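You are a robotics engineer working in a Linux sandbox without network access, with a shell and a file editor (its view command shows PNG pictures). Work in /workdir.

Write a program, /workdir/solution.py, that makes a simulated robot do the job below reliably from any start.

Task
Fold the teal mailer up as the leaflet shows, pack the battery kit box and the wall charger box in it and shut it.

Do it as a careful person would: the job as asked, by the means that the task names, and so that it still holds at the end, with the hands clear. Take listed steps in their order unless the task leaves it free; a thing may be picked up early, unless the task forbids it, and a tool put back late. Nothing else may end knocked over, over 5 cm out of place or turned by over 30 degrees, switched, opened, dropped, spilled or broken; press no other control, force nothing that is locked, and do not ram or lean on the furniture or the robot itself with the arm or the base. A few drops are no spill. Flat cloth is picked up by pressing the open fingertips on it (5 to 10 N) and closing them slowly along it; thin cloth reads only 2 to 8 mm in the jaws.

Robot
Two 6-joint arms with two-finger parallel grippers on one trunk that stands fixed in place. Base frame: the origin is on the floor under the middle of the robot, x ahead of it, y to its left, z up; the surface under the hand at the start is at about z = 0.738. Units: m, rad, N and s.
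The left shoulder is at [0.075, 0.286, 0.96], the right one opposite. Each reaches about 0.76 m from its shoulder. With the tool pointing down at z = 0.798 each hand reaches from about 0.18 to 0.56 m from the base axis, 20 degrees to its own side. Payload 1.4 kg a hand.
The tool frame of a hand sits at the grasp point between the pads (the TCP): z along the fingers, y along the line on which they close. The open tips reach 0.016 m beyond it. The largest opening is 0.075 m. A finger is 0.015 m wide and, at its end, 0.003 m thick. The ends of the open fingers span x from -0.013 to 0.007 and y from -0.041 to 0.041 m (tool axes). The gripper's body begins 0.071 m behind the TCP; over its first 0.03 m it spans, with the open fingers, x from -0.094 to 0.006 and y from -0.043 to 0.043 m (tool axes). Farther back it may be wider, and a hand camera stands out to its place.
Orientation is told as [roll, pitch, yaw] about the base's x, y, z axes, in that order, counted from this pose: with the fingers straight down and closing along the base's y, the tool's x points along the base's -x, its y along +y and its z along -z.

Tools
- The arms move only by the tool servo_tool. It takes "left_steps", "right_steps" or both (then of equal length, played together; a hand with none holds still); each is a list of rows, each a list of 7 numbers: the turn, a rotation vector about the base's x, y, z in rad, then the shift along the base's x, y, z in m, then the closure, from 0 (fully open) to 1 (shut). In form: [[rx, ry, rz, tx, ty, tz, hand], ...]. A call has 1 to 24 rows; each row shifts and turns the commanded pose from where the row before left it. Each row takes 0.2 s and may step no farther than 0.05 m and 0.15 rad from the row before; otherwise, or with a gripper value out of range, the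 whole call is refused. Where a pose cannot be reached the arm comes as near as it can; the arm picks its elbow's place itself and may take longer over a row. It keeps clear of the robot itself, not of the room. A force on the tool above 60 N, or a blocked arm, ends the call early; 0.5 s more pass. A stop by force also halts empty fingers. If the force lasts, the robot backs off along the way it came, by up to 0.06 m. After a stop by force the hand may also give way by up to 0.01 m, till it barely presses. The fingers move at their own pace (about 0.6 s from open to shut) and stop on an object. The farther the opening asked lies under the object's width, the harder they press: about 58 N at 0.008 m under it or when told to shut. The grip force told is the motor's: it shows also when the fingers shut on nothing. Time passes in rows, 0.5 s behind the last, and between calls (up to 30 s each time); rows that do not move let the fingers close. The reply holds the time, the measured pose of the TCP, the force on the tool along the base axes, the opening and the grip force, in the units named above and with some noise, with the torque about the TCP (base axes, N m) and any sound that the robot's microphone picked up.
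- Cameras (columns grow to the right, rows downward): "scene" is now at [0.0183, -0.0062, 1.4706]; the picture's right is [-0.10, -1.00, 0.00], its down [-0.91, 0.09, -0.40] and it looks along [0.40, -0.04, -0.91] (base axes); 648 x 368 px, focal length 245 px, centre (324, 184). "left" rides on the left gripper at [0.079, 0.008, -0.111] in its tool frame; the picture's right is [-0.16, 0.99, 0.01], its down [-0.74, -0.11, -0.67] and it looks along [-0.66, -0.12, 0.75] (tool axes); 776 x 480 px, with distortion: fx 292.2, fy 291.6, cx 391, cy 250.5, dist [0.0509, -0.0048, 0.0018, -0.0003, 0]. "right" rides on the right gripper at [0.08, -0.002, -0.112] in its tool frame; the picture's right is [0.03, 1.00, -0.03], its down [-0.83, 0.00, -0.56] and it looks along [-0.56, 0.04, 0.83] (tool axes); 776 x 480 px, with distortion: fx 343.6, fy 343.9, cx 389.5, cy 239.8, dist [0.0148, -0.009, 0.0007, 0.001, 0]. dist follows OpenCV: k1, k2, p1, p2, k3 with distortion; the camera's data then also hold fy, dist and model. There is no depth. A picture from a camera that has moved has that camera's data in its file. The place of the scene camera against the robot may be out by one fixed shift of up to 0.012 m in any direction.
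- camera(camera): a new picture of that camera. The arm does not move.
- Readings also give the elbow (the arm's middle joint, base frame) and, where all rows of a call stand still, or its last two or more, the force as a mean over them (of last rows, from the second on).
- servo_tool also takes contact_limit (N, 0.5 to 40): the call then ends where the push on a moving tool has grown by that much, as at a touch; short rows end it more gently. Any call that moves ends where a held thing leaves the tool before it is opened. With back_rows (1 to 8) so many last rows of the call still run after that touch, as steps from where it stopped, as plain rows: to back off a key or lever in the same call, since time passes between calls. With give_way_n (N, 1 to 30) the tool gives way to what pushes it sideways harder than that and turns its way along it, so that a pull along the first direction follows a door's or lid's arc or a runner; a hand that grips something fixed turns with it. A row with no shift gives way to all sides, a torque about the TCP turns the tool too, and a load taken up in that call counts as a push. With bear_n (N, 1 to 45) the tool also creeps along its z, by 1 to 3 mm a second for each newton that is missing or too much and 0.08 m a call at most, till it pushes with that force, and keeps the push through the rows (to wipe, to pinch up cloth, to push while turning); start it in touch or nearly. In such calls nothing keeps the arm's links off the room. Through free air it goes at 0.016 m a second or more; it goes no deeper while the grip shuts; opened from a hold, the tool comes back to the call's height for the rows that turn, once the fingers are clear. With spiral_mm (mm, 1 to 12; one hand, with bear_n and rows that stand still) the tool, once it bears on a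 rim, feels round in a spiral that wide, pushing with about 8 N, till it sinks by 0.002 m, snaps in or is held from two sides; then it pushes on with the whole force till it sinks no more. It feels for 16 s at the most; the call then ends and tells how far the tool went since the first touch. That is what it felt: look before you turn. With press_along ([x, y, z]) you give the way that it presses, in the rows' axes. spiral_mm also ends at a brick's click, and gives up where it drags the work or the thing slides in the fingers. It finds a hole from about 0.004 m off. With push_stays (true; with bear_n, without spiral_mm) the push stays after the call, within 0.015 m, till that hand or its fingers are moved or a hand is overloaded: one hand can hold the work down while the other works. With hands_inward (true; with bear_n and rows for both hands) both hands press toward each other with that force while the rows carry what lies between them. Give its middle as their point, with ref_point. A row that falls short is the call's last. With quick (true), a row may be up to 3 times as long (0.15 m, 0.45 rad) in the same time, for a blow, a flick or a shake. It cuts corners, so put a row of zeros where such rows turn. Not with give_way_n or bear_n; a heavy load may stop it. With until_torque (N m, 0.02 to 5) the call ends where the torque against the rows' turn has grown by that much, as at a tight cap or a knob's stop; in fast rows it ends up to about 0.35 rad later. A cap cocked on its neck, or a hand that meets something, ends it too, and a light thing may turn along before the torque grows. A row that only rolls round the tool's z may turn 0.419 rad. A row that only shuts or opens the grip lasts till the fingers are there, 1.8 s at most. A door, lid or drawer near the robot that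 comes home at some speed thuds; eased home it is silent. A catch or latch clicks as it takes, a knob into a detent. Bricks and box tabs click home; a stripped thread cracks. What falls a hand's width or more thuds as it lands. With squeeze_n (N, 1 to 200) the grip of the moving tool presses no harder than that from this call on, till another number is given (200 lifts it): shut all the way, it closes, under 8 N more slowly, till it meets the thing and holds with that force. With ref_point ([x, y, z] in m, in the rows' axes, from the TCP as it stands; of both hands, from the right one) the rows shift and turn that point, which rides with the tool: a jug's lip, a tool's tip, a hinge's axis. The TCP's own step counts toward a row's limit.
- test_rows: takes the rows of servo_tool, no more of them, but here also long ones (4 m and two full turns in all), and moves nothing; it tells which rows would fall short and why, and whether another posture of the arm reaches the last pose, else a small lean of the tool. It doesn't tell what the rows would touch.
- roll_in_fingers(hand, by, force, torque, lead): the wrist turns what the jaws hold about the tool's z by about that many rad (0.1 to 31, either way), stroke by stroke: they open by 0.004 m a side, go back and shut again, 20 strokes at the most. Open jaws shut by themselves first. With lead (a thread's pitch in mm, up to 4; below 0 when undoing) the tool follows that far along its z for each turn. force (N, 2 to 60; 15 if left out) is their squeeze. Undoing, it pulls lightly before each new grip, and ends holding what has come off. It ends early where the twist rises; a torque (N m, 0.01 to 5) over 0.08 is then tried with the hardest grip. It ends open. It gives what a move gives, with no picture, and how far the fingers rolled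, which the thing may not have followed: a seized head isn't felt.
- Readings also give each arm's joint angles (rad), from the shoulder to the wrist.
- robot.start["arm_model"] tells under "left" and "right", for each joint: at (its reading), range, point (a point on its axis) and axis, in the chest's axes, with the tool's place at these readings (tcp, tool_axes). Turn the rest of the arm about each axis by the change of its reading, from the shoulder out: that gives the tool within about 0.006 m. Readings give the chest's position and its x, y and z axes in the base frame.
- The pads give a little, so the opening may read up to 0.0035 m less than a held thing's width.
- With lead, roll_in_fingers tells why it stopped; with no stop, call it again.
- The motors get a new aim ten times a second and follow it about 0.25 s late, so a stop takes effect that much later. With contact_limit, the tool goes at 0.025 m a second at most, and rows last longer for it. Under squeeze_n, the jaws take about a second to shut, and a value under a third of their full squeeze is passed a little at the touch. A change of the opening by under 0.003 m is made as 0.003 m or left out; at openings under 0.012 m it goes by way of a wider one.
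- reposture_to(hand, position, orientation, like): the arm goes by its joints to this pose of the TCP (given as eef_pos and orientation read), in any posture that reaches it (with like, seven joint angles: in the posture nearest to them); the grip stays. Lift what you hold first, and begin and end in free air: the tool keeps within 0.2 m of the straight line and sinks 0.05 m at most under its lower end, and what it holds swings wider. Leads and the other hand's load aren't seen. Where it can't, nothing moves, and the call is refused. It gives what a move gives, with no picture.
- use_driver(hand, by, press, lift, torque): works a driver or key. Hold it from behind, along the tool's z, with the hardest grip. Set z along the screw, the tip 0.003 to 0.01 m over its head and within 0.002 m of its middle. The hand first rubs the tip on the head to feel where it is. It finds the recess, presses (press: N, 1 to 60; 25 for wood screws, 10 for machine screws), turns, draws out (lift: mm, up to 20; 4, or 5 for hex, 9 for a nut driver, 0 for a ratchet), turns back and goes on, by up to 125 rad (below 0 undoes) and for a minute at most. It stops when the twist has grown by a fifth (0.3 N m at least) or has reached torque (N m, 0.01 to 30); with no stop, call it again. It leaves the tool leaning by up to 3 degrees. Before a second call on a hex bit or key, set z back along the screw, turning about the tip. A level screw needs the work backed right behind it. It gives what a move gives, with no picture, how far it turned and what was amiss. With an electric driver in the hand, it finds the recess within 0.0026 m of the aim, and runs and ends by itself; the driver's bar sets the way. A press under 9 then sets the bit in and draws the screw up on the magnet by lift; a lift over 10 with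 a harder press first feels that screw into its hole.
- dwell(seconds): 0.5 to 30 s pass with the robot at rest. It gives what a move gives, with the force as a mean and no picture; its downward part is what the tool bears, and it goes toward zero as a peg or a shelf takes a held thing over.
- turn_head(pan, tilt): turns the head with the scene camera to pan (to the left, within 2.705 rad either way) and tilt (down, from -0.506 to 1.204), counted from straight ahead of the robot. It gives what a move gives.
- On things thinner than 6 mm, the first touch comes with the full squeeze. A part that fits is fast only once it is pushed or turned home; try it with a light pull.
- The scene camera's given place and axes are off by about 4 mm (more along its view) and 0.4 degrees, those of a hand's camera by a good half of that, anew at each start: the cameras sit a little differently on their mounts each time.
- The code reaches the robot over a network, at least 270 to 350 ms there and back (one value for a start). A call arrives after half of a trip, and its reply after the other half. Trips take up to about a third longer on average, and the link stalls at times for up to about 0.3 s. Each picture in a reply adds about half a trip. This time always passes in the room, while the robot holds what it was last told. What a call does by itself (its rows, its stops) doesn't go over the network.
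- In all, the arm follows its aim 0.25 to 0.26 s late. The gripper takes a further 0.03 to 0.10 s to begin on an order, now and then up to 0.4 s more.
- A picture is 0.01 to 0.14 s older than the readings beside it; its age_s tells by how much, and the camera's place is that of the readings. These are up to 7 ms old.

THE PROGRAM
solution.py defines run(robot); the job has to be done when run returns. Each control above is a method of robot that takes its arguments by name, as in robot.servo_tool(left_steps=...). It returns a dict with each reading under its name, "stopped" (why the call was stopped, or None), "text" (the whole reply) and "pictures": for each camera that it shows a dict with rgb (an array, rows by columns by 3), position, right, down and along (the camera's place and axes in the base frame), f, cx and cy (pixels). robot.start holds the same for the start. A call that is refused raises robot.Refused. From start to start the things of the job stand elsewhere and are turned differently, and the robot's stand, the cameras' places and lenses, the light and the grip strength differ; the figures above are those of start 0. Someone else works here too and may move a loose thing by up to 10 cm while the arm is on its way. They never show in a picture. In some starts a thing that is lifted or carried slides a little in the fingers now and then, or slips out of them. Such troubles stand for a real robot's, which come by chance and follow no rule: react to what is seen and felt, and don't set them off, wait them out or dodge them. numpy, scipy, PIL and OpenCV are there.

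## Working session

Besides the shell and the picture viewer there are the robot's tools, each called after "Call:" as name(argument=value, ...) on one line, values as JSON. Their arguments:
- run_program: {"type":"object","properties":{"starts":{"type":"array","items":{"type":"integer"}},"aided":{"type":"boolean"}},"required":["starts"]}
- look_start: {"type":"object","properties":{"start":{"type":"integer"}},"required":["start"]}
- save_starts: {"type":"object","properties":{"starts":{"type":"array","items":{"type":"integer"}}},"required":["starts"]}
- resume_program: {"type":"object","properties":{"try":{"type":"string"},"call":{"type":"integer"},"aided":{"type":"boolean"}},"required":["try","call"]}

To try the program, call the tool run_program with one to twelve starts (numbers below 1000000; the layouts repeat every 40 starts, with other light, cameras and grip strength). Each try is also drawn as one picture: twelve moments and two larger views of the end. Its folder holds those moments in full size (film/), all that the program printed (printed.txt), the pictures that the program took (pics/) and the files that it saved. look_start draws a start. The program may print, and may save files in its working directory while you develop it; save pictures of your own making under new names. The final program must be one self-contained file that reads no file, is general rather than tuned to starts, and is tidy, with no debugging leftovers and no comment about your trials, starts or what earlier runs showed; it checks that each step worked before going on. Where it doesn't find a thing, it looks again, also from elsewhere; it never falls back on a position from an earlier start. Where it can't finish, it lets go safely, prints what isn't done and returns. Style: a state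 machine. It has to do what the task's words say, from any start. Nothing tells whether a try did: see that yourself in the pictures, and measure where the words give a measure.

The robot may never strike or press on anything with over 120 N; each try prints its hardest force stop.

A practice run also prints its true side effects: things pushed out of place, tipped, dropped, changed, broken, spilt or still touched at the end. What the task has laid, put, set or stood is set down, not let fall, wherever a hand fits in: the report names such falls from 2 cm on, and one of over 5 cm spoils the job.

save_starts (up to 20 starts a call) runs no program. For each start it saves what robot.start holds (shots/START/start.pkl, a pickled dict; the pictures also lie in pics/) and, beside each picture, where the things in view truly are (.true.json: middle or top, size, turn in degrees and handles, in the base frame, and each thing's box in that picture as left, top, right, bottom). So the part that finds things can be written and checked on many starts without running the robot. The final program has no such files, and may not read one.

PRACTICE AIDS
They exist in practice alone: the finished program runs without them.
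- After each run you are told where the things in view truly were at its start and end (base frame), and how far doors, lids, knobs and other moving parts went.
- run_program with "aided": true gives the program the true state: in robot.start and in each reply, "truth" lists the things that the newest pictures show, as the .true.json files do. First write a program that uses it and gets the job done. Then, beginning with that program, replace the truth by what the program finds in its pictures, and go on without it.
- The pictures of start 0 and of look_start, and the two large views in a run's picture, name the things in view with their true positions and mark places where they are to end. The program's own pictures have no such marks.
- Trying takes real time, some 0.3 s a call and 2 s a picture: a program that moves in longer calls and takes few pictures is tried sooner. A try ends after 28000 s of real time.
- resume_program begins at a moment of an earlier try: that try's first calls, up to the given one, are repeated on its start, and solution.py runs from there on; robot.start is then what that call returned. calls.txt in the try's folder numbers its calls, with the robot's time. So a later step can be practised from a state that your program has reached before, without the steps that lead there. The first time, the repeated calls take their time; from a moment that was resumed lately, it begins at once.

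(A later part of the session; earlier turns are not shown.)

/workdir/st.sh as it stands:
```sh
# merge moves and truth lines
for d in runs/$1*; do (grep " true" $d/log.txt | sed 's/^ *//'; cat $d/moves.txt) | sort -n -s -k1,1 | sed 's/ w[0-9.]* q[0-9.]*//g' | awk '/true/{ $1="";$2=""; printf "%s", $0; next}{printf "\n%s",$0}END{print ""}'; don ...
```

```bash
cd /workdir && sh st.sh 099 | sed 's/|l -[0-9]*,19[^|]*//; s/,7[0-9][0-9]\//\//' | cut -c1-150
```

```text
202 
205 |r 161,-128,58 e-1.5,3.8,0.7 F3,0,0 p0,0,0  @491,95/-1
207 |r 149,-129,54 e-6.9,2.4,-7.0 F6,1,-2 p0,0,0  @491,95/-1
209 |r 128,-117,82 e4.5,-1.7,-1.6 F-1,-1,-2 p-1,-0,0  @491,96/-1 B=53
211 |r 80,-101,86 e1.8,-2.3,-5.3 F7,-0,-2 p-1,-0,0  @490,95/-2 B=86
213 |r 34,-88,81 e-10.2,3.2,-3.6 F8,0,-0 p-4,0,-1  @489,95/-2 B=116
215 |r 7,-88,65 e-8.1,-0.0,-3.1 F6,1,0 p-3,-0,-3  @489,95/-2 B=135 lid=4
217 |r 4,-86,57 e7.4,-0.4,15.8 F6,-3,7 p-2,-0,-4  @489,95/-2 B=138 lid=9 rBE=-2
219 |r 1,-86,54 e10.4,-0.3,22.3 F5,-4,11 p-1,0,-4  @489,95/-2 B=140 lid=13 lBE=-4 rBE=-4
221 |r 0,-86,53 e9.3,-0.4,20.9 F4,-3,12 p-2,-0,-7  @489,95/-2 B=141 lid=13 lBE=-7 rBE=-7
223 |r -3,-86,49 e6.5,-0.4,16.6 F3,-3,14 p-3,0,-10  @489,95/-2 B=142 lid=25 lBE=-9 rBE=-9
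225 |r -6,-86,44 e3.5,-0.6,11.4 F5,-2,16 p-4,0,-13  @489,95/-2 B=143 lid=35 lBE=-12 rBE=-12
227 |r -8,-87,41 e0.4,-1.6,8.4 F5,-2,20 p-5,0,-15  @489,95/-2 B=145 lid=35 lBE=-15 rBE=-15
229 |r -9,-87,40 e-0.7,-1.5,7.2 F7,-1,21 p-5,-0,-17  @489,95/-2 B=146 lid=34 lBE=-18 rBE=-18
231 |r 7,-87,61 e-5.1,0.5,-3.4 F-3,-0,1 p0,0,0  @489,95/-2 B=132 lid=20 lBE=-6 rBE=-6
233 |r 47,-93,83 e2.1,-2.1,-1.6 F-5,-0,1 p0,0,0  @489,95/-2 B=103 lid=18 lBE=-6 rBE=-6
235 |r 85,-103,91 e-0.5,-1.0,-0.7 F-4,0,1 p0,0,0  @489,95/-2 B=88 lid=17 lBE=-6 rBE=-6
237 |r 94,-101,94 e0.3,1.4,2.7 F-6,1,1 p0,0,0  @489,95/-2 B=88 lid=17 lBE=-6 rBE=-6
239 |r 97,-183,94 e3.3,-0.7,3.1 F-3,-0,1 p0,0,0  @489,95/-2 B=88 lid=17 lBE=-6 rBE=-6
241 
243 |l 2,200,39 e1.6,-0.6,-1.1 F-0,-0,-2 p0,0,0  lBE=-6 rBE=-6
253 |r 19,-96,7 e0.8,0.8,1.3 F-0,-1,2 p0,0,0  @489,95/-2 B=88 lid=17 flap=-0 lBE=-6 lW=0 rBE=-6 rW=1
255 |r 18,-97,4 e-0.8,-0.8,-0.9 F-1,-1,20 p0,0,-18  @489,95/-2 B=88 lid=17 flap=-0 lBE=-6 lW=0 rBE=-6 rW=1
259 |l -127,-31,5 e0.5,1.2,0.8 F-3,1,1 p0,0,0 |r 18,-98,4 e-0.9,-0.9,-1.2 F-2,-1,21 p0,0,-18  @489,95/-2 B=88 lid=17 flap=-0 rBE=-6 rW=1
261 |l -124,-33,11 e-0.2,-0.7,1.0 F-1,0,-1 p0,0,0 |r 18,-98,4 e-0.9,-0.9,-1.2 F-2,-2,20 p0,0,-18  @489,95/-2 B=88 lid=17 flap=-0 rBE=-6 rW=1
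263 |l -104,-34,38 e1.6,-1.4,0.5 F-1,-0,-3 p1,-0,1 |r 17,-98,4 e-1.2,-0.9,-1.6 F-2,-3,23 p-0,0,-18  @489,95/-2 F=55 B=88 lid=17 flap=-0 rBE=-6 rW=1
265 |l -80,-30,50 e1.3,2.2,0.0 F-2,-0,-4 p3,0,1 |r 17,-97,4 e-1.3,-0.2,-1.4 F0,-1,20 p-1,-0,-18  @492,95/-3 F=76 B=88 lid=17 flap=-0 rBE=-6 rW=1
267 |l -57,-24,50 e3.3,8.0,0.1 F-6,2,1 p5,-0,-1 |r 18,-96,4 e-0.7,0.2,-1.3 F3,-1,20 p-3,0,-18  @501,91/-7 F=93 B=88 lid=17 flap=-0 rBE=-6 rW=1
269 |l -36,-26,45 e6.6,5.8,2.2 F-5,1,4 p5,-0,-3 |r 18,-97,4 e-0.6,0.1,-1.4 F2,-2,20 p-2,0,-18  @501,91/-7 F=120 B=88 lid=17 flap=0 rBE=-6 rW=1
271 |l -22,-29,35 e6.5,3.7,5.2 F-6,2,11 p3,-0,-5 |r 18,-97,4 e-0.2,-0.3,-1.6 F1,-1,20 p-2,0,-18  @501,91/-7 F=140 B=88 lid=17 flap=0 lFE=-11 rFE=-11 r
273 |l -19,-29,32 e5.9,3.0,7.8 F-9,5,15 p2,0,-5 |r 19,-97,4 e0.2,-0.4,-1.7 F1,-2,20 p-1,-0,-18  @502,90/-7 F=145 B=88 lid=17 flap=0 lFE=-22 rFE=-22 rB
275 |l -17,-29,30 e8.3,3.0,5.9 F-7,4,15 p4,-0,-8 |r 19,-97,4 e0.5,-0.5,-1.6 F1,-1,20 p-1,-0,-18  @503,90/-8 F=147 B=88 lid=17 flap=0 lFE=-28 lBE=-6 rF
277 |l -16,-29,30 e8.7,3.0,5.8 F-9,2,15 p4,-0,-9 |r 19,-97,4 e0.5,-0.5,-1.6 F1,-1,22 p-1,-0,-18  @503,90/-8 F=148 B=88 lid=17 lFE=-31 lBE=-6 rFE=-31 r
279 |l -15,-30,29 e9.7,2.9,4.9 F-8,2,14 p5,0,-11 |r 19,-97,4 e0.6,-0.6,-1.6 F1,-1,22 p-1,-0,-18  @503,90/-8 F=150 B=88 lid=17 lFE=-38 lBE=-6 rFE=-38 r
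281 |l -33,-30,43 e6.0,2.1,2.8 F2,1,0 p0,0,0 |r 20,-98,3 e1.3,-1.4,-2.0 F-2,-3,22 p0,0,-18  @503,90/-8 F=123 B=88 lid=17 flap=0 lFE=-17 lBE=-6 rFE=-17
283 |l -58,-30,48 e-0.3,1.8,-1.2 F2,-0,-2 p0,0,0 |r 19,-97,4 e0.3,-0.5,-1.8 F-1,-2,22 p0,0,-18  @503,90/-8 F=90 B=88 lid=17 flap=0 lFE=-17 rFE=-17 rBE
285 |l -79,-33,50 e1.9,-0.6,0.2 F2,0,-1 p0,0,0 |r 19,-97,4 e0.2,-0.5,-1.7 F-1,-1,21 p0,0,-18  @503,90/-8 F=87 B=88 lid=17 flap=0 lFE=-17 rFE=-17 rBE=-
287 |l -89,-33,48 e0.0,-0.5,-0.6 F3,-1,-1 p0,0,0 |r 19,-98,4 e0.9,-1.1,-1.6 F-2,-0,22 p0,0,-18  @503,90/-8 F=87 B=88 lid=17 flap=0 lFE=-17 rFE=-17 rBE
289 |l -93,-33,85 e2.1,-0.8,2.6 F1,0,-2 p0,0,0 |r 19,-98,4 e0.8,-1.0,-1.6 F-2,-1,21 p0,0,-18  @503,90/-8 F=87 B=88 lid=17 flap=0 lFE=-17 rFE=-17 rBE=-
291 |r 22,-94,6 e3.2,2.2,0.8 F0,1,-2 p0,0,0  @503,90/-8 F=87 B=88 lid=17 flap=0 lFE=-17 rFE=-17 rBE=-6 rW=1
293 |r 19,-93,40 e1.3,3.2,0.1 F0,0,-2 p0,0,0  @503,90/-8 F=87 B=88 lid=17 flap=0 lFE=-17 rFE=-17 rBE=-6 rW=1
```

```bash
cd /workdir && wc -l src/*.py && cat src/h_folds.py
```

```text
    95 src/a_math.py
   272 src/b_arm.py
    76 src/c_vision.py
   156 src/d_blank.py
   249 src/e_rig.py
   150 src/f_track.py
    72 src/f_ucarton.py
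    60 src/f_vtable.py
   178 src/g_plan.py
   474 src/h_folds.py
   129 src/i_room.py
   577 src/m_job.py
   108 src/z_dev.py
  2596 total


# ---------------------------------------------------------------- motions of one hand
# Each is told for the right hand, in the mailer's axes, in mm, degrees and N, and is mirrored for the left.

SPRING_BACK = (10, 55, 95, 138, 180), (0, 20, 46, 75, 105)
SPRUNG_SIDE = 50, 40, 67
MISSED_TUCK = {"lid": 76, "flap": 42}


def kept(angle):
    """The angle that a fresh crease springs back to."""
    return np.interp(angle, *SPRING_BACK)


def bend_for(angle):
    return np.interp(angle, *SPRING_BACK[::-1])


def tips_at(m, hand, point, heading, tilt, roll, offset=0.0):
    mirror = -SIDE[hand]
    return pose(point, m.level @ attitude(mirror * heading, tilt, mirror * roll)) @ pose([0, mirror * offset * MM, 0])


def against(m, panel, face, tips, opening=0.0, also=(), finger=0):
    """The pose shifted along a panel's normal until the fingers just touch its inner (1) or outer (-1) face."""
    balls = fingers(opening)
    balls = carry(tips, balls[balls[:, 1] * finger >= 0])
    beyond, height = (a[[NAMES.index(name) for name in (panel, *also)]] for a in m.locate(balls[:, :3]))
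    depth = (balls[:, 3] + HALF_CARD - face * height - 3 * beyond).max()
    return pose(m.vector(panel, 0, 0, face * depth)) @ tips


def astride(m, hand, first, second, tilt, **changes):
    """A stop with each fingertip on the outside of a panel; first and second give the panel and the spot on it."""
    a, b = (m.point(panel, x, SIDE[hand] * y, -1.5) for panel, x, y in (first, second))
    x, y, z = m.level.T @ (a - b) * [1, -SIDE[hand], 1] / MM
    opening = np.sqrt(x * x + y * y + z * z)
    tips = tips_at(m, hand, (a + b) / 2, np.arctan2(-x, y) / DEG, tilt, np.arcsin(z / opening) / DEG)
    for panel, finger in ((first[0], -SIDE[hand]), (second[0], SIDE[hand])) * 2:
        tips = against(m, panel, -1, tips, opening, finger=finger)
    return replace(Stop(tips, opening, mailer=m, touch=(first[0], second[0]), speed=0.05), **changes)


def look_at(m, target, distance, heading, pick, hand):
    """Point the hand's camera at a point, so that it shows beyond the fingertips. The heading is the robot's."""
    turn = attitude(-SIDE[hand] * pick(heading, 30), pick(20, 15))
    eye = target - pick(distance, 80) * MM * (turn @ rotv(-pick(20, 5) * DEG * EY) @ EZ)
    return [Stop(pose(eye, turn) @ pose([-0.08, 0, 0.127]), mailer=m)]


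def watch(m, pick, hand):
    return look_at(m, m.point("base", 30, 0, 40), 400, 80, pick, hand)


SURVEY = ((0.39, 0.06, 0.19, 40, 0), (0.32, 0.21, 0.10, 55, 15), (0.51, 0.21, 0.11, 100, -10), (0.49, 0.06, 0.13, 10, 20),
          (0.41, -0.04, 0.10, 95, -20), (0.32, -0.01, 0.10, 45, 0), (0.38, 0.10, 0.09, -20, 0), (0.38, 0.35, 0.15, 80, 0))


def survey(m, x, y, z, heading, roll, pick, hand):
    """One of the poses, spread over the working space, from which the hand's camera sees much of the flat blank."""
    point = x, np.clip(m.place[1, 3], -0.15, 0.15) + SIDE[hand] * pick(y, 0.04), m.place[2, 3] + z
    return [Stop(pose(point, attitude(-SIDE[hand] * pick(heading, 20), pick(8, 35), -SIDE[hand] * pick(roll, 15))), mailer=m)]


def hold_down(m, hand, panel, x, y, turn, opening=0.0, force=18.0):
    """Press a panel onto the table; a base that is tipped up is led down."""
    def stop(now):
        tips = tips_at(m, hand, now.point(panel, x, SIDE[hand] * y), *turn)
        return Stop(against(now, panel, 1, tips, opening), opening, mailer=now, touch=(panel, "table"), speed=0.05)

    tilts = [m.tilt] if panel == "back" else np.linspace(0, m.tilt, int(1.8 + m.tilt / 15))[::-1]
    down = [stop(m.lying(tilt)) for tilt in tilts]
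    return [down[0].shifted(0.035 * EZ), *down, replace(down[-1], force=-force * EZ)]


def hold_back(m, pick, hand):
    return hold_down(m.tipped(m.angles["back"]), hand, "back", pick(106, 8), pick(60, 40),
                     (pick(90, 40), pick(-15, 35), pick(5, 25)), force=28)


def hold_base(m, pick, hand):
    return hold_down(m, hand, "base", pick(5, 20), pick(0, 60), (pick(60, 60), pick(25, 20), pick(-20, 25)))


def hold_base_rear(m, pick, hand):
    return hold_down(m, hand, "base", pick(32, 15), pick(78, 20), (pick(75, 50), pick(36, 12), pick(-10, 20)))


def hold_inside(m, pick, hand):
    return hold_down(m, hand, "base", pick(-12, 25), pick(35, 30), (pick(45, 60), pick(26, 20), pick(12, 30)))


def hold_side(m, pick, hand):
    return hold_down(m, hand, hand + " inner", pick(0, 15), pick(200, 10), (pick(85, 30), pick(35, 12), 0), WIDE, 28)


def hold_corner(diagonal, m, pick, hand):
    """Set the fingertips on the table in the corner between an ear and a side wall; two opposite corners cage the blank."""
    heading, tilt = pick(30, 110), pick(5, 22)

    def stop(room, height=0.0, **changes):
        point = m.point("base", diagonal * SIDE[hand] * (67 + room), SIDE[hand] * (166 + room), height - 1.5 + 0.1 * abs(tilt))
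        return Stop(tips_at(m, hand, point, heading, tilt, 0), mailer=m, touch=(*side_parts(hand), "table"), speed=0.05, **changes)

    return [stop(15, 40), stop(15, 12, exact=True), stop(15, force=-2 * EZ), stop(5, force=-2.5 * EZ)]


def hold_front(m, pick, hand):
    """Pinch the front wall from above."""
    y, tilt, upright = SIDE[hand] * pick(45, 20), pick(15, 30), pick(max(m.angles["front"], 72), 20)

    def stop(angle, opening, **changes):
        now = m.bent({"front": angle})
        tips = tips_at(m, hand, now.point("front", -128, y), 90, tilt, upright - 90) @ pose(0.009 * EZ)
        return Stop(tips, opening, mailer=now, touch=("front",), speed=0.06, **changes)

    around = stop(m.angles["front"], 50)
    return [around.shifted(0.05 * EZ), around.shifted(0.025 * EZ), around, stop(upright, 0, pause=2)]


def drag(hold, way, pick, hand):
    """Slide the mailer through a list of its poses."""
    *down, held = hold(way[0], pick, hand)
    held.force = np.multiply(held.force, not held.clasp)
    moves = [now.place @ inv(way[0].place) for now in way]
    spots = [apply(move, held.pose[:3, 3]) for move in moves]
    pulls = [held.force - 0.6 * held.force[2] * unit(b - a) for a, b in zip(spots, spots[1:])]

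    def moved(stop, move, **changes):
        return replace(stop, pose=move @ stop.pose, mailer=Mailer(move @ stop.mailer.place, stop.mailer.angles), pause=0, **changes)

    return [*down, held, *(moved(held, move, force=pull) for move, pull in zip(moves[1:], pulls)),
            *(moved(stop, moves[-1]) for stop in (held, *down[::-1]))]


def lift_edge(bend, panel, edge, hinge, heading, finger, resistance, goal, pick, hand):
    """Press one pad against the edge of a lying panel and lift it by friction, so that its crease keeps an angle.

    Only the very end of the pad gets hold, and only if it stands nearly upright and its lower corner leads."""
    m, tilt, hard = bend(0), pick(12, 12), 3 * resistance
    axle = m.point("base", *hinge, -1)
    span = m.point(panel, *edge, -1) - axle
    radius, out = np.linalg.norm(span), unit(span)

    def stop(angle, inward=0.0, upward=0.0, opening=59.0, speed=0.05, **changes):
        ray, lift = (np.cos(a * DEG) * out + np.sin(a * DEG) * EZ for a in (angle, angle + 90))
        tips = tips_at(m, hand, axle + radius * ray + 0.1 * tilt * MM * EZ, heading - 10 * finger, tilt, 5 * finger, 29.5 * finger)
        return Stop(tips, opening, upward * lift - inward * ray, bend(angle), (panel, "base", "table"), speed=speed, **changes)

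    down, rest = stop(0, opening=WIDE), kept(goal - 4)
    return [down.shifted(0.03 * EZ), down.shifted(0.01 * EZ, exact=True), down.shifted(0.001 * EZ), stop(0, 0, -2),
            stop(0, hard, -3, pause=1), stop(0.2 / radius, hard, 1, speed=0.02),
            stop(0.7 / radius, hard, 0.6 * resistance, speed=0.03, then="check_hold"),
            *(stop(angle, hard, resistance) for angle in np.linspace(1.3 / radius, goal, 3)),
            stop((goal + rest) / 2, 0.4 * hard, 0.4 * resistance), stop(rest), stop(rest).shifted(0.012 * out)]


def raise_front(m, pick, hand):
    """Swing the base up about the back wall's crease; then pinch the front wall and keep it upright while the base comes down."""
    y, swing, tilt, roll = SIDE[hand] * pick(55, 28), pick(84, 18), pick(15, 25), pick(-15, 25)
    start, stops = m.angles["back"], []
    if start < 4:
        start, stops = kept(29), lift_edge(m.tipped, "front", (-135.5, y), (66.4, y), 90, -1, 1.9, 34, pick, hand)

    def stop(now, lean, opening=0.0, aside=0.0, **changes):
        tips = tips_at(m, hand, now.point("front", -135.5, y), 90, tilt, lean, aside) @ pose(0.016 * EZ)
        tips[2, 3] = max(tips[2, 3], m.hinge[2] + 0.005)
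        return Stop(tips, opening, mailer=now, touch=("front", "table"), speed=0.06, **changes)

    def pushed(angle, lift=0.0):
        now = m.tipped(angle).bent({"front": m.angles["front"] + 3.5 * lift})
        force = now.vector("base", lift / np.tan((angle + 15) * DEG), 0, lift)
        return stop(now, np.interp(angle, [25, 70], [-8, roll]), 46, -24, force=force)

    def pinched(back, front, tipped=None, **changes):
        now = m.bent({"back": back, "front": front}).lying(back if tipped is None else tipped)
        return stop(now, now.tilt + front - 90, held=tipped is None, **changes)

    before, back = pushed(start).shifted(-0.012 * m.level[:, 0]), kept(swing)
    sprung = stop(m.bent({"back": back, "front": kept(95)}).lying(), -12, 44, held=False)
    return [*(stops or [before.shifted(0.035 * EZ)]), before, pushed(start),
            *(pushed(angle, np.interp(angle, [start, bend_for(start)], [0.7, 1.9])) for angle in np.linspace(start + 4, swing, 6)),
            pushed(64, 1.4), pinched(62, 5, pause=2, then="check_pinch"), pinched(50, 35), pinched(back + 5, 55),
            pinched(back, 75, 17), pinched(back, 95, 0, force=-2 * EZ), sprung, sprung.shifted(0.035 * EZ)]


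def push_over(m, crease, panel, knots, goal, moment, hand, leave, flex={}, rest=None):
    """Lead a panel round a crease to the goal with shut fingers, and let it spring back.

    Each knot gives an angle, the spot on the panel and the hand's turn there. The hand comes and goes by the
    shift leave, in the panel's axes. Other creases flex meanwhile by the angles given."""
    start = m.angles[crease]
    rest = rest or max(start, kept(goal))
    angles, *columns = np.array(knots, float).T

    def stop(angle, load=0.0):
        now = m.bent({crease: angle} | {name: m.angles[name] + by(angle) * load for name, by in flex.items()})
        x, y, *turn = (np.interp(angle, angles, column) for column in columns)
        y *= SIDE[hand]
        tips = against(now, panel, -1, tips_at(m, hand, now.point(panel, x, y), *turn),
                       also=[name for name in flex if PANELS[name].parent == panel])
        lever = (np.r_[x, y, 0] * MM - PANELS[crease].crease) @ PANELS[crease].out
        return Stop(tips, 0, now.vector(panel, 0, 0, load * moment / lever), now, (panel, *flex))

    def off(at):
        near = at.shifted(at.mailer.vector(panel, 0, 0, -0.008))
        return [near, near.shifted(at.mailer.vector(panel, leave[0], SIDE[hand] * leave[1], 0) * MM, touch=())]

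    there = [stop(angle, np.interp(angle, [start, bend_for(start) + 1, bend_for(start) + 12], [0, 0.4, 1]))
             for angle in (*np.linspace(start, goal - 8, 6), goal)]
    there[-1].exact = True
    back = [stop(angle) for angle in np.linspace(goal, rest - 8, 4)[1:]]
    away = off(back[-1])
    away[-1].mailer = m.bent({crease: rest})
    return off(there[0])[::-1] + there + back + away


def crease_front(m, pick, hand, goal=155):
    y, heading, tilt = pick(-35, 12), pick(90, 30), pick(20, 20)
    knots = (45, -120, y, heading, tilt, pick(-23, 20)), (150, -114, y, heading, tilt, pick(-20, 15))
    return push_over(m, "front", "front", knots, goal, 0.28, hand, (-35, 0))


def stand_front(m, pick, hand):
    spot = -118, pick(-20, 30), pick(90, 30), pick(20, 20), pick(-22, 20)
    return push_over(m, "front", "front", [(0, *spot)], 95, 0.08, hand, (-35, 0), rest=87)


def raise_back(m, pick, hand):
    knots = ((20, pick(203, 20), pick(134, 5), pick(3, 30), pick(22, 25), pick(62, 12)),
             (80, pick(182, 10), pick(116, 12), pick(10, 30), pick(8, 25), pick(68, 15)))
    return push_over(m, "back", hand + " wing", knots, 100, 0.35, hand, (0, 60),
                     {"lid": lambda a: 6, hand + " wing": lambda a: 6})


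def crease_back(m, pick, hand, goal=160):
    knots = ((44, pick(190, 20), pick(122, 10), pick(10, 30), pick(12, 25), pick(65, 12)),
             (95, pick(152, 6), pick(88, 6), pick(22, 30), pick(0, 25), pick(60, 20)),
             (150, pick(148, 6), pick(86, 6), pick(15, 40), pick(0, 25), pick(35, 25)))
    return push_over(m, "back", "lid", knots, goal, 0.34, hand, (0, 80),
                     {"lid": lambda a: 3, hand + " wing": lambda a: 0, hand + " back ear": lambda a: 0})


def stand_back(m, pick, hand):
    spot = pick(195, 25), pick(125, 12), pick(12, 30), pick(10, 25), pick(62, 20)
    return push_over(m, "back", hand + " wing", [(0, *spot)], 93, 0.1, hand, (0, 60),
                     {"lid": lambda a: 2, hand + " wing": lambda a: 2}, 87)


def twist_front_ear(m, pick, hand, goal=158):
    """Take the ear from above and turn it in; the hand keeps the limp wall in place."""
    ear, tilt, first = hand + " front ear", pick(0, 15), max(m.angles[hand + " front ear"], pick(15, 15))

    def stop(angle, opening, wall=84.0, facing=None, **changes):
        now = m.bent({ear: angle, "front": wall})
        turn = rotv((wall - 90) * DEG * EY) @ attitude(SIDE[hand] * (90 - (facing or angle)), tilt)
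        tips = pose(now.point(ear, -111, SIDE[hand] * 146), m.level @ turn)
        return Stop(tips, opening, mailer=now, touch=(ear, "front"), **changes)

    around, sprung = stop(m.angles[ear], 40, m.angles["front"], first), stop(92, 36)
    return [around.shifted(0.035 * EZ, exact=True), around, replace(around, opening=0, pause=2),
            *(stop(angle, 0) for angle in np.linspace(first, goal, 7)[:-1]), stop(goal, 0, pause=4),
            stop(125, 0), stop(92, 0), sprung, sprung.shifted(0.035 * EZ, mailer=m.bent({ear: kept(goal)}))]


def crease_back_ear(m, pick, hand, goal=155):
    knots = ((0, pick(83, 3), 148, pick(3, 50), pick(5, 30), pick(50, 25)),
             (75, pick(83, 3), 145, pick(10, 60), pick(35, 25), pick(28, 35)),
             (150, pick(83, 3), 145, pick(48, 60), pick(35, 25), pick(-15, 35)))
    return push_over(m, hand + " back ear", hand + " back ear", knots, goal, 0.04, hand, (pick(20, 30), 28),
                     {"back": lambda a: np.interp(a, [30, 150], [6, -14])})


def lift_side(m, pick, hand):
    outer, top, inner = side_parts(hand)[:3]
    x, side = pick(0, 8), SIDE[hand]
    return lift_edge(lambda a: m.bent({outer: 0, top: 0.4 * a, inner: 0.6 * a}), inner, (x, side * 250), (x, side * 181),
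                     0, 1, 2.8, 54, pick, hand)


def pull_side(m, pick, hand):
    """Take an inner wall that stands up by itself and draw the outer wall off the table with it."""
    outer, top, inner = side_parts(hand)[:3]
    up, crest, over = (m.angles[name] for name in (outer, top, inner))
    return twist(m, hand, inner, (pick(0, 25), 232), m.bent({outer: 0, top: 0, inner: 90}), (0, pick(20, 25), 0),
                 [{outer: angle, top: share * crest, inner: share * over}
                  for angle, share in ((up, 1), (45, 0.5), (65, 0.25), (86, 0), (65, 0.2), (45, 0.4))])


def side_parts(side):
    return [f"{side} {name}" for name in ("outer", "top", "inner", "front ear", "back ear")]


def latch(m, hand, x, tilt):
    """Squeeze the doubled wall shut; then one fingertip keeps its foot in place while the palm presses the tabs home."""
    def stop(z, opening, force=0.0, roll=0.0, **changes):
        tips = tips_at(m, hand, m.point("base", x, SIDE[hand] * (105 - 0.5 * roll), z), 0, tilt, roll)
        return Stop(tips, opening, force * m.vector("base", 0.15, 0, -1), m, (*side_parts(hand), "base", "table", "front"),
                    side_parts(hand), speed=0.05, at=(0.008, 0, -0.087), **changes)

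    return [stop(12, 20, 3), stop(12, 0, 3, pause=3, then="ratchet"), stop(13, 12.5, pause=2), stop(7, 12.5, 3, -5),
            stop(6, 12.5, 40, -5, pause=4, then="press_home"), stop(13, 16), stop(14, 44), stop(95, 44)]


def fold_side(m, pick, hand):
    """Stand the side up with shut fingers; then one finger rolls the inner wall over while the other backs the outer."""
    outer, top, inner = side_parts(hand)[:3]
    side, x, first, last, lean = SIDE[hand], pick(12, 8), pick(18, 25), pick(34, 2), pick(55, 8)
    touch = (outer, top, inner, hand + " front ear", hand + " back ear", "table")

    def shape(up, over):
        return m.bent({outer: up, top: (crest := np.interp(over, [0, 45, 90, 145, 180], [0, 20, 55, 78, 85])), inner: over - crest})

    def pushed(up, over, y, force, opening=0.0, roll=lean, **changes):
        now = shape(up, over)
        tips = tips_at(m, hand, now.point(inner, x, side * y), 0, np.interp(up, [0, 90], [first, last]), roll, -opening / 2)
        tips = against(now, inner, -1, tips, opening)
        tips[2, 3] = max(tips[2, 3], m.place[2, 3] + 0.002)
        return Stop(tips, opening, now.vector(inner, 0, 0, force), now, touch, speed=0.06, **changes)

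    def pinched(over, back, front, up=90, **changes):
        now = shape(up, over)
        a, b = now.point(outer, x, side * back, np.interp(over, [115, 145], [-4.5, -1.5])), now.point(inner, x, side * front, -1.5)
        tips = tips_at(m, hand, (a + b) / 2, 0, last, np.arcsin(unit(b - a)[2]) / DEG)
        return Stop(tips, np.linalg.norm(b - a) / MM, -3 * EZ, now, touch, speed=0.05, **changes)

    up, over = m.angles[outer], m.angles[top] + m.angles[inner]
    if over > 60:
        around = pinched(over, 140, 225, up)
        around.force, around.opening = (0, 0, 0), min(around.opening + 10, WIDE)
        begin = [around.shifted(-back * around.pose[:3, 2], exact=back == 0.015) for back in (0.05, 0.015, 0)]
        begin.append(pinched(max(over - 10, 95), 138, 227, (up + 86) / 2))
    else:
        under, bent = pushed(up, over, 238, 0, exact=True), max(over, 30)
        under.pose[2, 3] = max(m.place[2, 3] + 0.0015, under.pose[2, 3] - 0.01)
        before = under.shifted(m.vector("base", 0, side * 0.026, 0))
        begin = [before.shifted(0.03 * EZ, exact=False), before, under, pushed(up + 6, bent, 233, 0.5),
                 *(pushed(angle, bent, 227, 1.5) for angle in (18, 40, 62) if angle > up + 8), pushed(80, bent, 227, 1.5, 0, 50),
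                 pushed(85, bent + 5, 227, 1.5, 70, 50, pause=2, then="steady"), pushed(88, (bent + 80) / 2, 227, 1.5, 70, 47),
                 pushed(89, 80, 227, 2, 70, 42)]
    return [*begin, pinched(105, 135, 230, 86), pinched(125, 131, 235, 86), pinched(140, 127, 240, 88),
            pinched(150, 123, 244, pause=1), *latch(shape(90, 180), hand, x, last)]


def hold_wall(m, pick, hand):
    """Pinch the finished side wall and press it onto the table."""
    tips = tips_at(m, hand, m.point("base", pick(-30, 18), SIDE[hand] * 105, pick(42, 10)), 0, pick(25, 25), 0)
    around = Stop(tips, 32, mailer=m, touch=side_parts(hand))
    shut = replace(around, opening=4, clasp=around.touch)
    return [around.shifted(0.05 * EZ), around, shut, replace(shut, force=-12 * EZ)]


def twist(m, hand, panel, spot, upright, turn, states):
    """Pinch a panel at a spot, lead it through the states and let go. The turn is the hand's in the upright state."""
    spot = spot[0], SIDE[hand] * spot[1]
    hold = inv(upright.frames[panel]) @ tips_at(m, hand, upright.point(panel, *spot), *turn)
    shut = [Stop(now.frames[panel] @ hold, 0, mailer=now, touch=(panel,)) for now in map(m.bent, states)]
    around = shut[0].shifted(m.point(panel, *spot) - shut[0].pose[:3, 3], opening=40, mailer=m)
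    end = replace(shut[-1], opening=36)
    farthest = max(shut, key=lambda stop: stop.mailer.angles[panel])
    farthest.pause = 4
    return [around.shifted(-0.035 * around.pose[:3, 2], exact=True), around, replace(around, opening=0, pause=2), *shut,
            end, end.shifted(-0.035 * end.pose[:3, 2])]


def twist_wing(m, pick, hand):
    wing, lid = hand + " wing", pick(3, 8)
    return twist(m, hand, wing, (pick(222, 10), 138), m.bent({wing: 0, "lid": 90 - m.angles["back"]}),
                 (90, pick(50, 20), 0), [{wing: angle, "lid": lid} for angle in (pick(20, 12), 45, 70, 90, 108, 80, 55)])


def twist_flap(m, pick, hand, goal=138):
    """Turn the flap as far as the wrist goes; from there the upper fingertip alone pushes it on."""
    lean, y = pick(-8, 12), pick(42, 35)
    states = (3, pick(22, 10)), (0, 45), (lean / 2, 65), (lean, 85), (lean, 100)
    *turned, last = twist(m, hand, "flap", (309, y), m.bent({"flap": 0, "lid": 90 - m.angles["back"]}),
                          (90, pick(25, 35), 0), [{"lid": lid, "flap": flap} for lid, flap in states])[:-2]

    def pushed(angle, force, opening=40, lid=lean, **changes):
        now = m.bent({"lid": lid, "flap": angle})
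        tips = pose(now.point("flap", 309, SIDE[hand] * y, -1.5), last.pose[:3, :3]) @ pose([0, SIDE[hand] * -opening / 2 * MM, 0])
        return Stop(against(now, "flap", -1, tips, opening, finger=SIDE[hand]), opening, now.vector("flap", 0.3 * force, 0, force),
                    now, ("flap",), speed=0.05, **changes)

    sprung = pushed(kept(goal), 0, lid=2)
    return [*turned, replace(last, pause=0), pushed(102, 4, 16), pushed(108, 4), pushed(goal - 14, 4.5), pushed(goal, 5, exact=True),
            pushed(105, 1, lid=lean / 2), sprung, sprung.shifted(-0.045 * last.pose[:3, 2])]


def lead_wings(m, pick, hand):
    """Together with the other hand: press the wings in and bring the lid down till they are between the side walls."""
    wing, inboard, tilts = hand + " wing", pick(62, 12), (pick(15, 30), pick(35, 30))

    def stop(lid, angle, inward=3.0, down=3.0, **changes):
        now = m.bent({"lid": lid, "left wing": angle, "right wing": angle})
        return astride(now, hand, ("lid", 254, inboard), (wing, 233, 130), np.interp(lid, [0, 60], tilts),
                       force=now.vector(wing, 0, 0, inward) - down * EZ, touch=(wing, "flap", "lid"), **changes)

    lid, away = m.angles["lid"], m.vector("base", 0, SIDE[hand], 1)
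    first, last = stop(lid, m.angles[wing], 0, 0), stop(65, 89, 0, 0)
    return [first.shifted(0.025 * away), first.shifted(0.008 * away, exact=True), first, stop(lid + 3, 80, 1.5),
            stop(lid + 8, 102), stop(22, 102), stop(36, 102), stop(50, 100), stop(65, 98), last,
            last.shifted(0.03 * away)]


def hold_rim(m, pick, hand):
    """Press on the top of the side wall, next to the wing."""
    tips = tips_at(m, hand, m.point("base", pick(15, 15), SIDE[hand] * 102.5, 72), pick(0, 30), pick(20, 25), pick(38, 12))
    down = Stop(tips, mailer=m, touch=(*side_parts(hand), hand + " wing", "lid"), speed=0.05)
    return [down.shifted(m.vector("base", 0, SIDE[hand] * 0.025, 0.025)),
            down.shifted(m.vector("base", 0, SIDE[hand] * 0.002, 0.008), exact=True), down, replace(down, force=-16 * EZ)]


def tuck_flap(m, pick, hand):
    """One finger bends the flap in while the other brings the lid down and presses it shut."""
    y, tilt, shut = pick(10, 35), pick(25, 25), 180 - m.angles["back"]

    def stop(above, flap, inward=0.0, down=0.0, **changes):
        return astride(m.bent({"lid": shut - above, "flap": flap}), hand, ("flap", 308, y), ("lid", 238, y), tilt,
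                       force=m.vector("base", inward, 0, -down), **changes)

    def pressed(above, force=0.0, **changes):
        now = m.bent({"lid": shut - above, "flap": 95})
        tips = tips_at(m, hand, now.point("lid", 238, SIDE[hand] * y, -1.5), 90, tilt, -8 - above, 27)
        return Stop(against(now, "lid", -1, tips, 54, finger=SIDE[hand]), 54, -force * EZ, now, ("lid", "flap", "front"),
                    speed=0.05, **changes)

    # Only friction holds the lid down, and it may spring up meanwhile.
    above, flap = min(shut - m.angles["lid"], 43), m.angles["flap"]
    sprung, last = stop(60, flap), pressed(0)
    return [sprung.shifted(0.025 * EZ), sprung, stop(above + 3, flap, then="steady"), stop(above, flap + 3, 0, 1),
            stop(41, 100, 2, 2), stop(39, 119, 4, 3, then="steady"), stop(31, 119, 4, 3.5, then="steady"),
            stop(22, 117, 4, 3.5), pressed(14, 3), pressed(7, 5),
            pressed(0, 10, pause=3), last, last.shifted(0.04 * EZ)]


def lift_lid(m, pick, hand, goal=38):
    """Raise the lid again with one finger under the edge of its flap."""
    y, tilt, roll = SIDE[hand] * pick(25, 35), pick(22, 25), pick(-45, 10)

    def stop(lid, under, force=0.0, **changes):
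        now = m.bent({"lid": lid})
        tips = tips_at(m, hand, now.point("flap", 327, y, 1.5), 90, tilt, roll, -WIDE / 2) @ pose(under * MM * EZ)
        return Stop(tips, WIDE, force * EZ, now, ("flap",), speed=0.05, **changes)

    lid, below = m.angles["lid"], m.vector("base", -0.008, 0, -0.008)
    return [stop(lid, -30).shifted(below), stop(lid, -8, exact=True).shifted(below), stop(lid, 18).shifted(below),
            *(stop(angle, 18, 1.5) for angle in np.linspace(lid, goal, 4)), stop(goal, -25)]


def shift_carton(m, goal, height, carton, pick, hand):
    """Go down beside a carton, and later down to its goal from the height given. The hand heads along their x."""
    tilt = pick(15, 40)
    low = max(0.005 + 0.005 * np.sin(abs(tilt) * DEG), carton.size[2] - 0.017)
    hold = pose([0.006 * np.tan(tilt * DEG) - 0.003, 0, low], attitude(0, tilt))
    around = Stop(carton.place @ hold, WIDE, mailer=m, touch=(carton.name, "table"), speed=0.06)
    there = replace(around, pose=goal @ hold, opening=carton.size[1] / MM + 8, touch=(*CARTONS, *NAMES, "table"))
    return [around.shifted(0.05 * EZ), around.shifted(0.032 * EZ, exact=True), replace(around, exact=True),
            there.shifted(height * EZ), there]


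def draw_carton(m, goal, carton, pick, hand):
    """Hook both fingertips over the far edge of a box that lies too far off for a grip, and draw it nearer."""
    far = far_side(carton, hand)
    hold = pose(carton.size * (far / 2 + EZ), attitude(np.arctan2(far[1], far[0]) / DEG, pick(32, 20))) @ pose([-0.006, 0, 0.011])
    opening, beyond = 0.5 * (carton.size[1::-1] @ np.abs(far[:2])) / MM, pose(0.007 * far)

    def stop(u, off=np.eye(4), force=(0, 0, 0)):
        return Stop(blend(carton.place, goal, u) @ off @ hold, opening, force, m, (carton.name, "table"), speed=0.05)

    first, last, pull = stop(0, beyond), stop(1, beyond), unit(goal[:3, 3] - carton.place[:3, 3]) - EZ
    return [first.shifted(0.045 * EZ), first.shifted(0.02 * EZ, exact=True), replace(first, then="steady"),
            *(stop(u, force=pull) for u in (0, 0.5, 1)), last, last.shifted(0.045 * EZ)]
```

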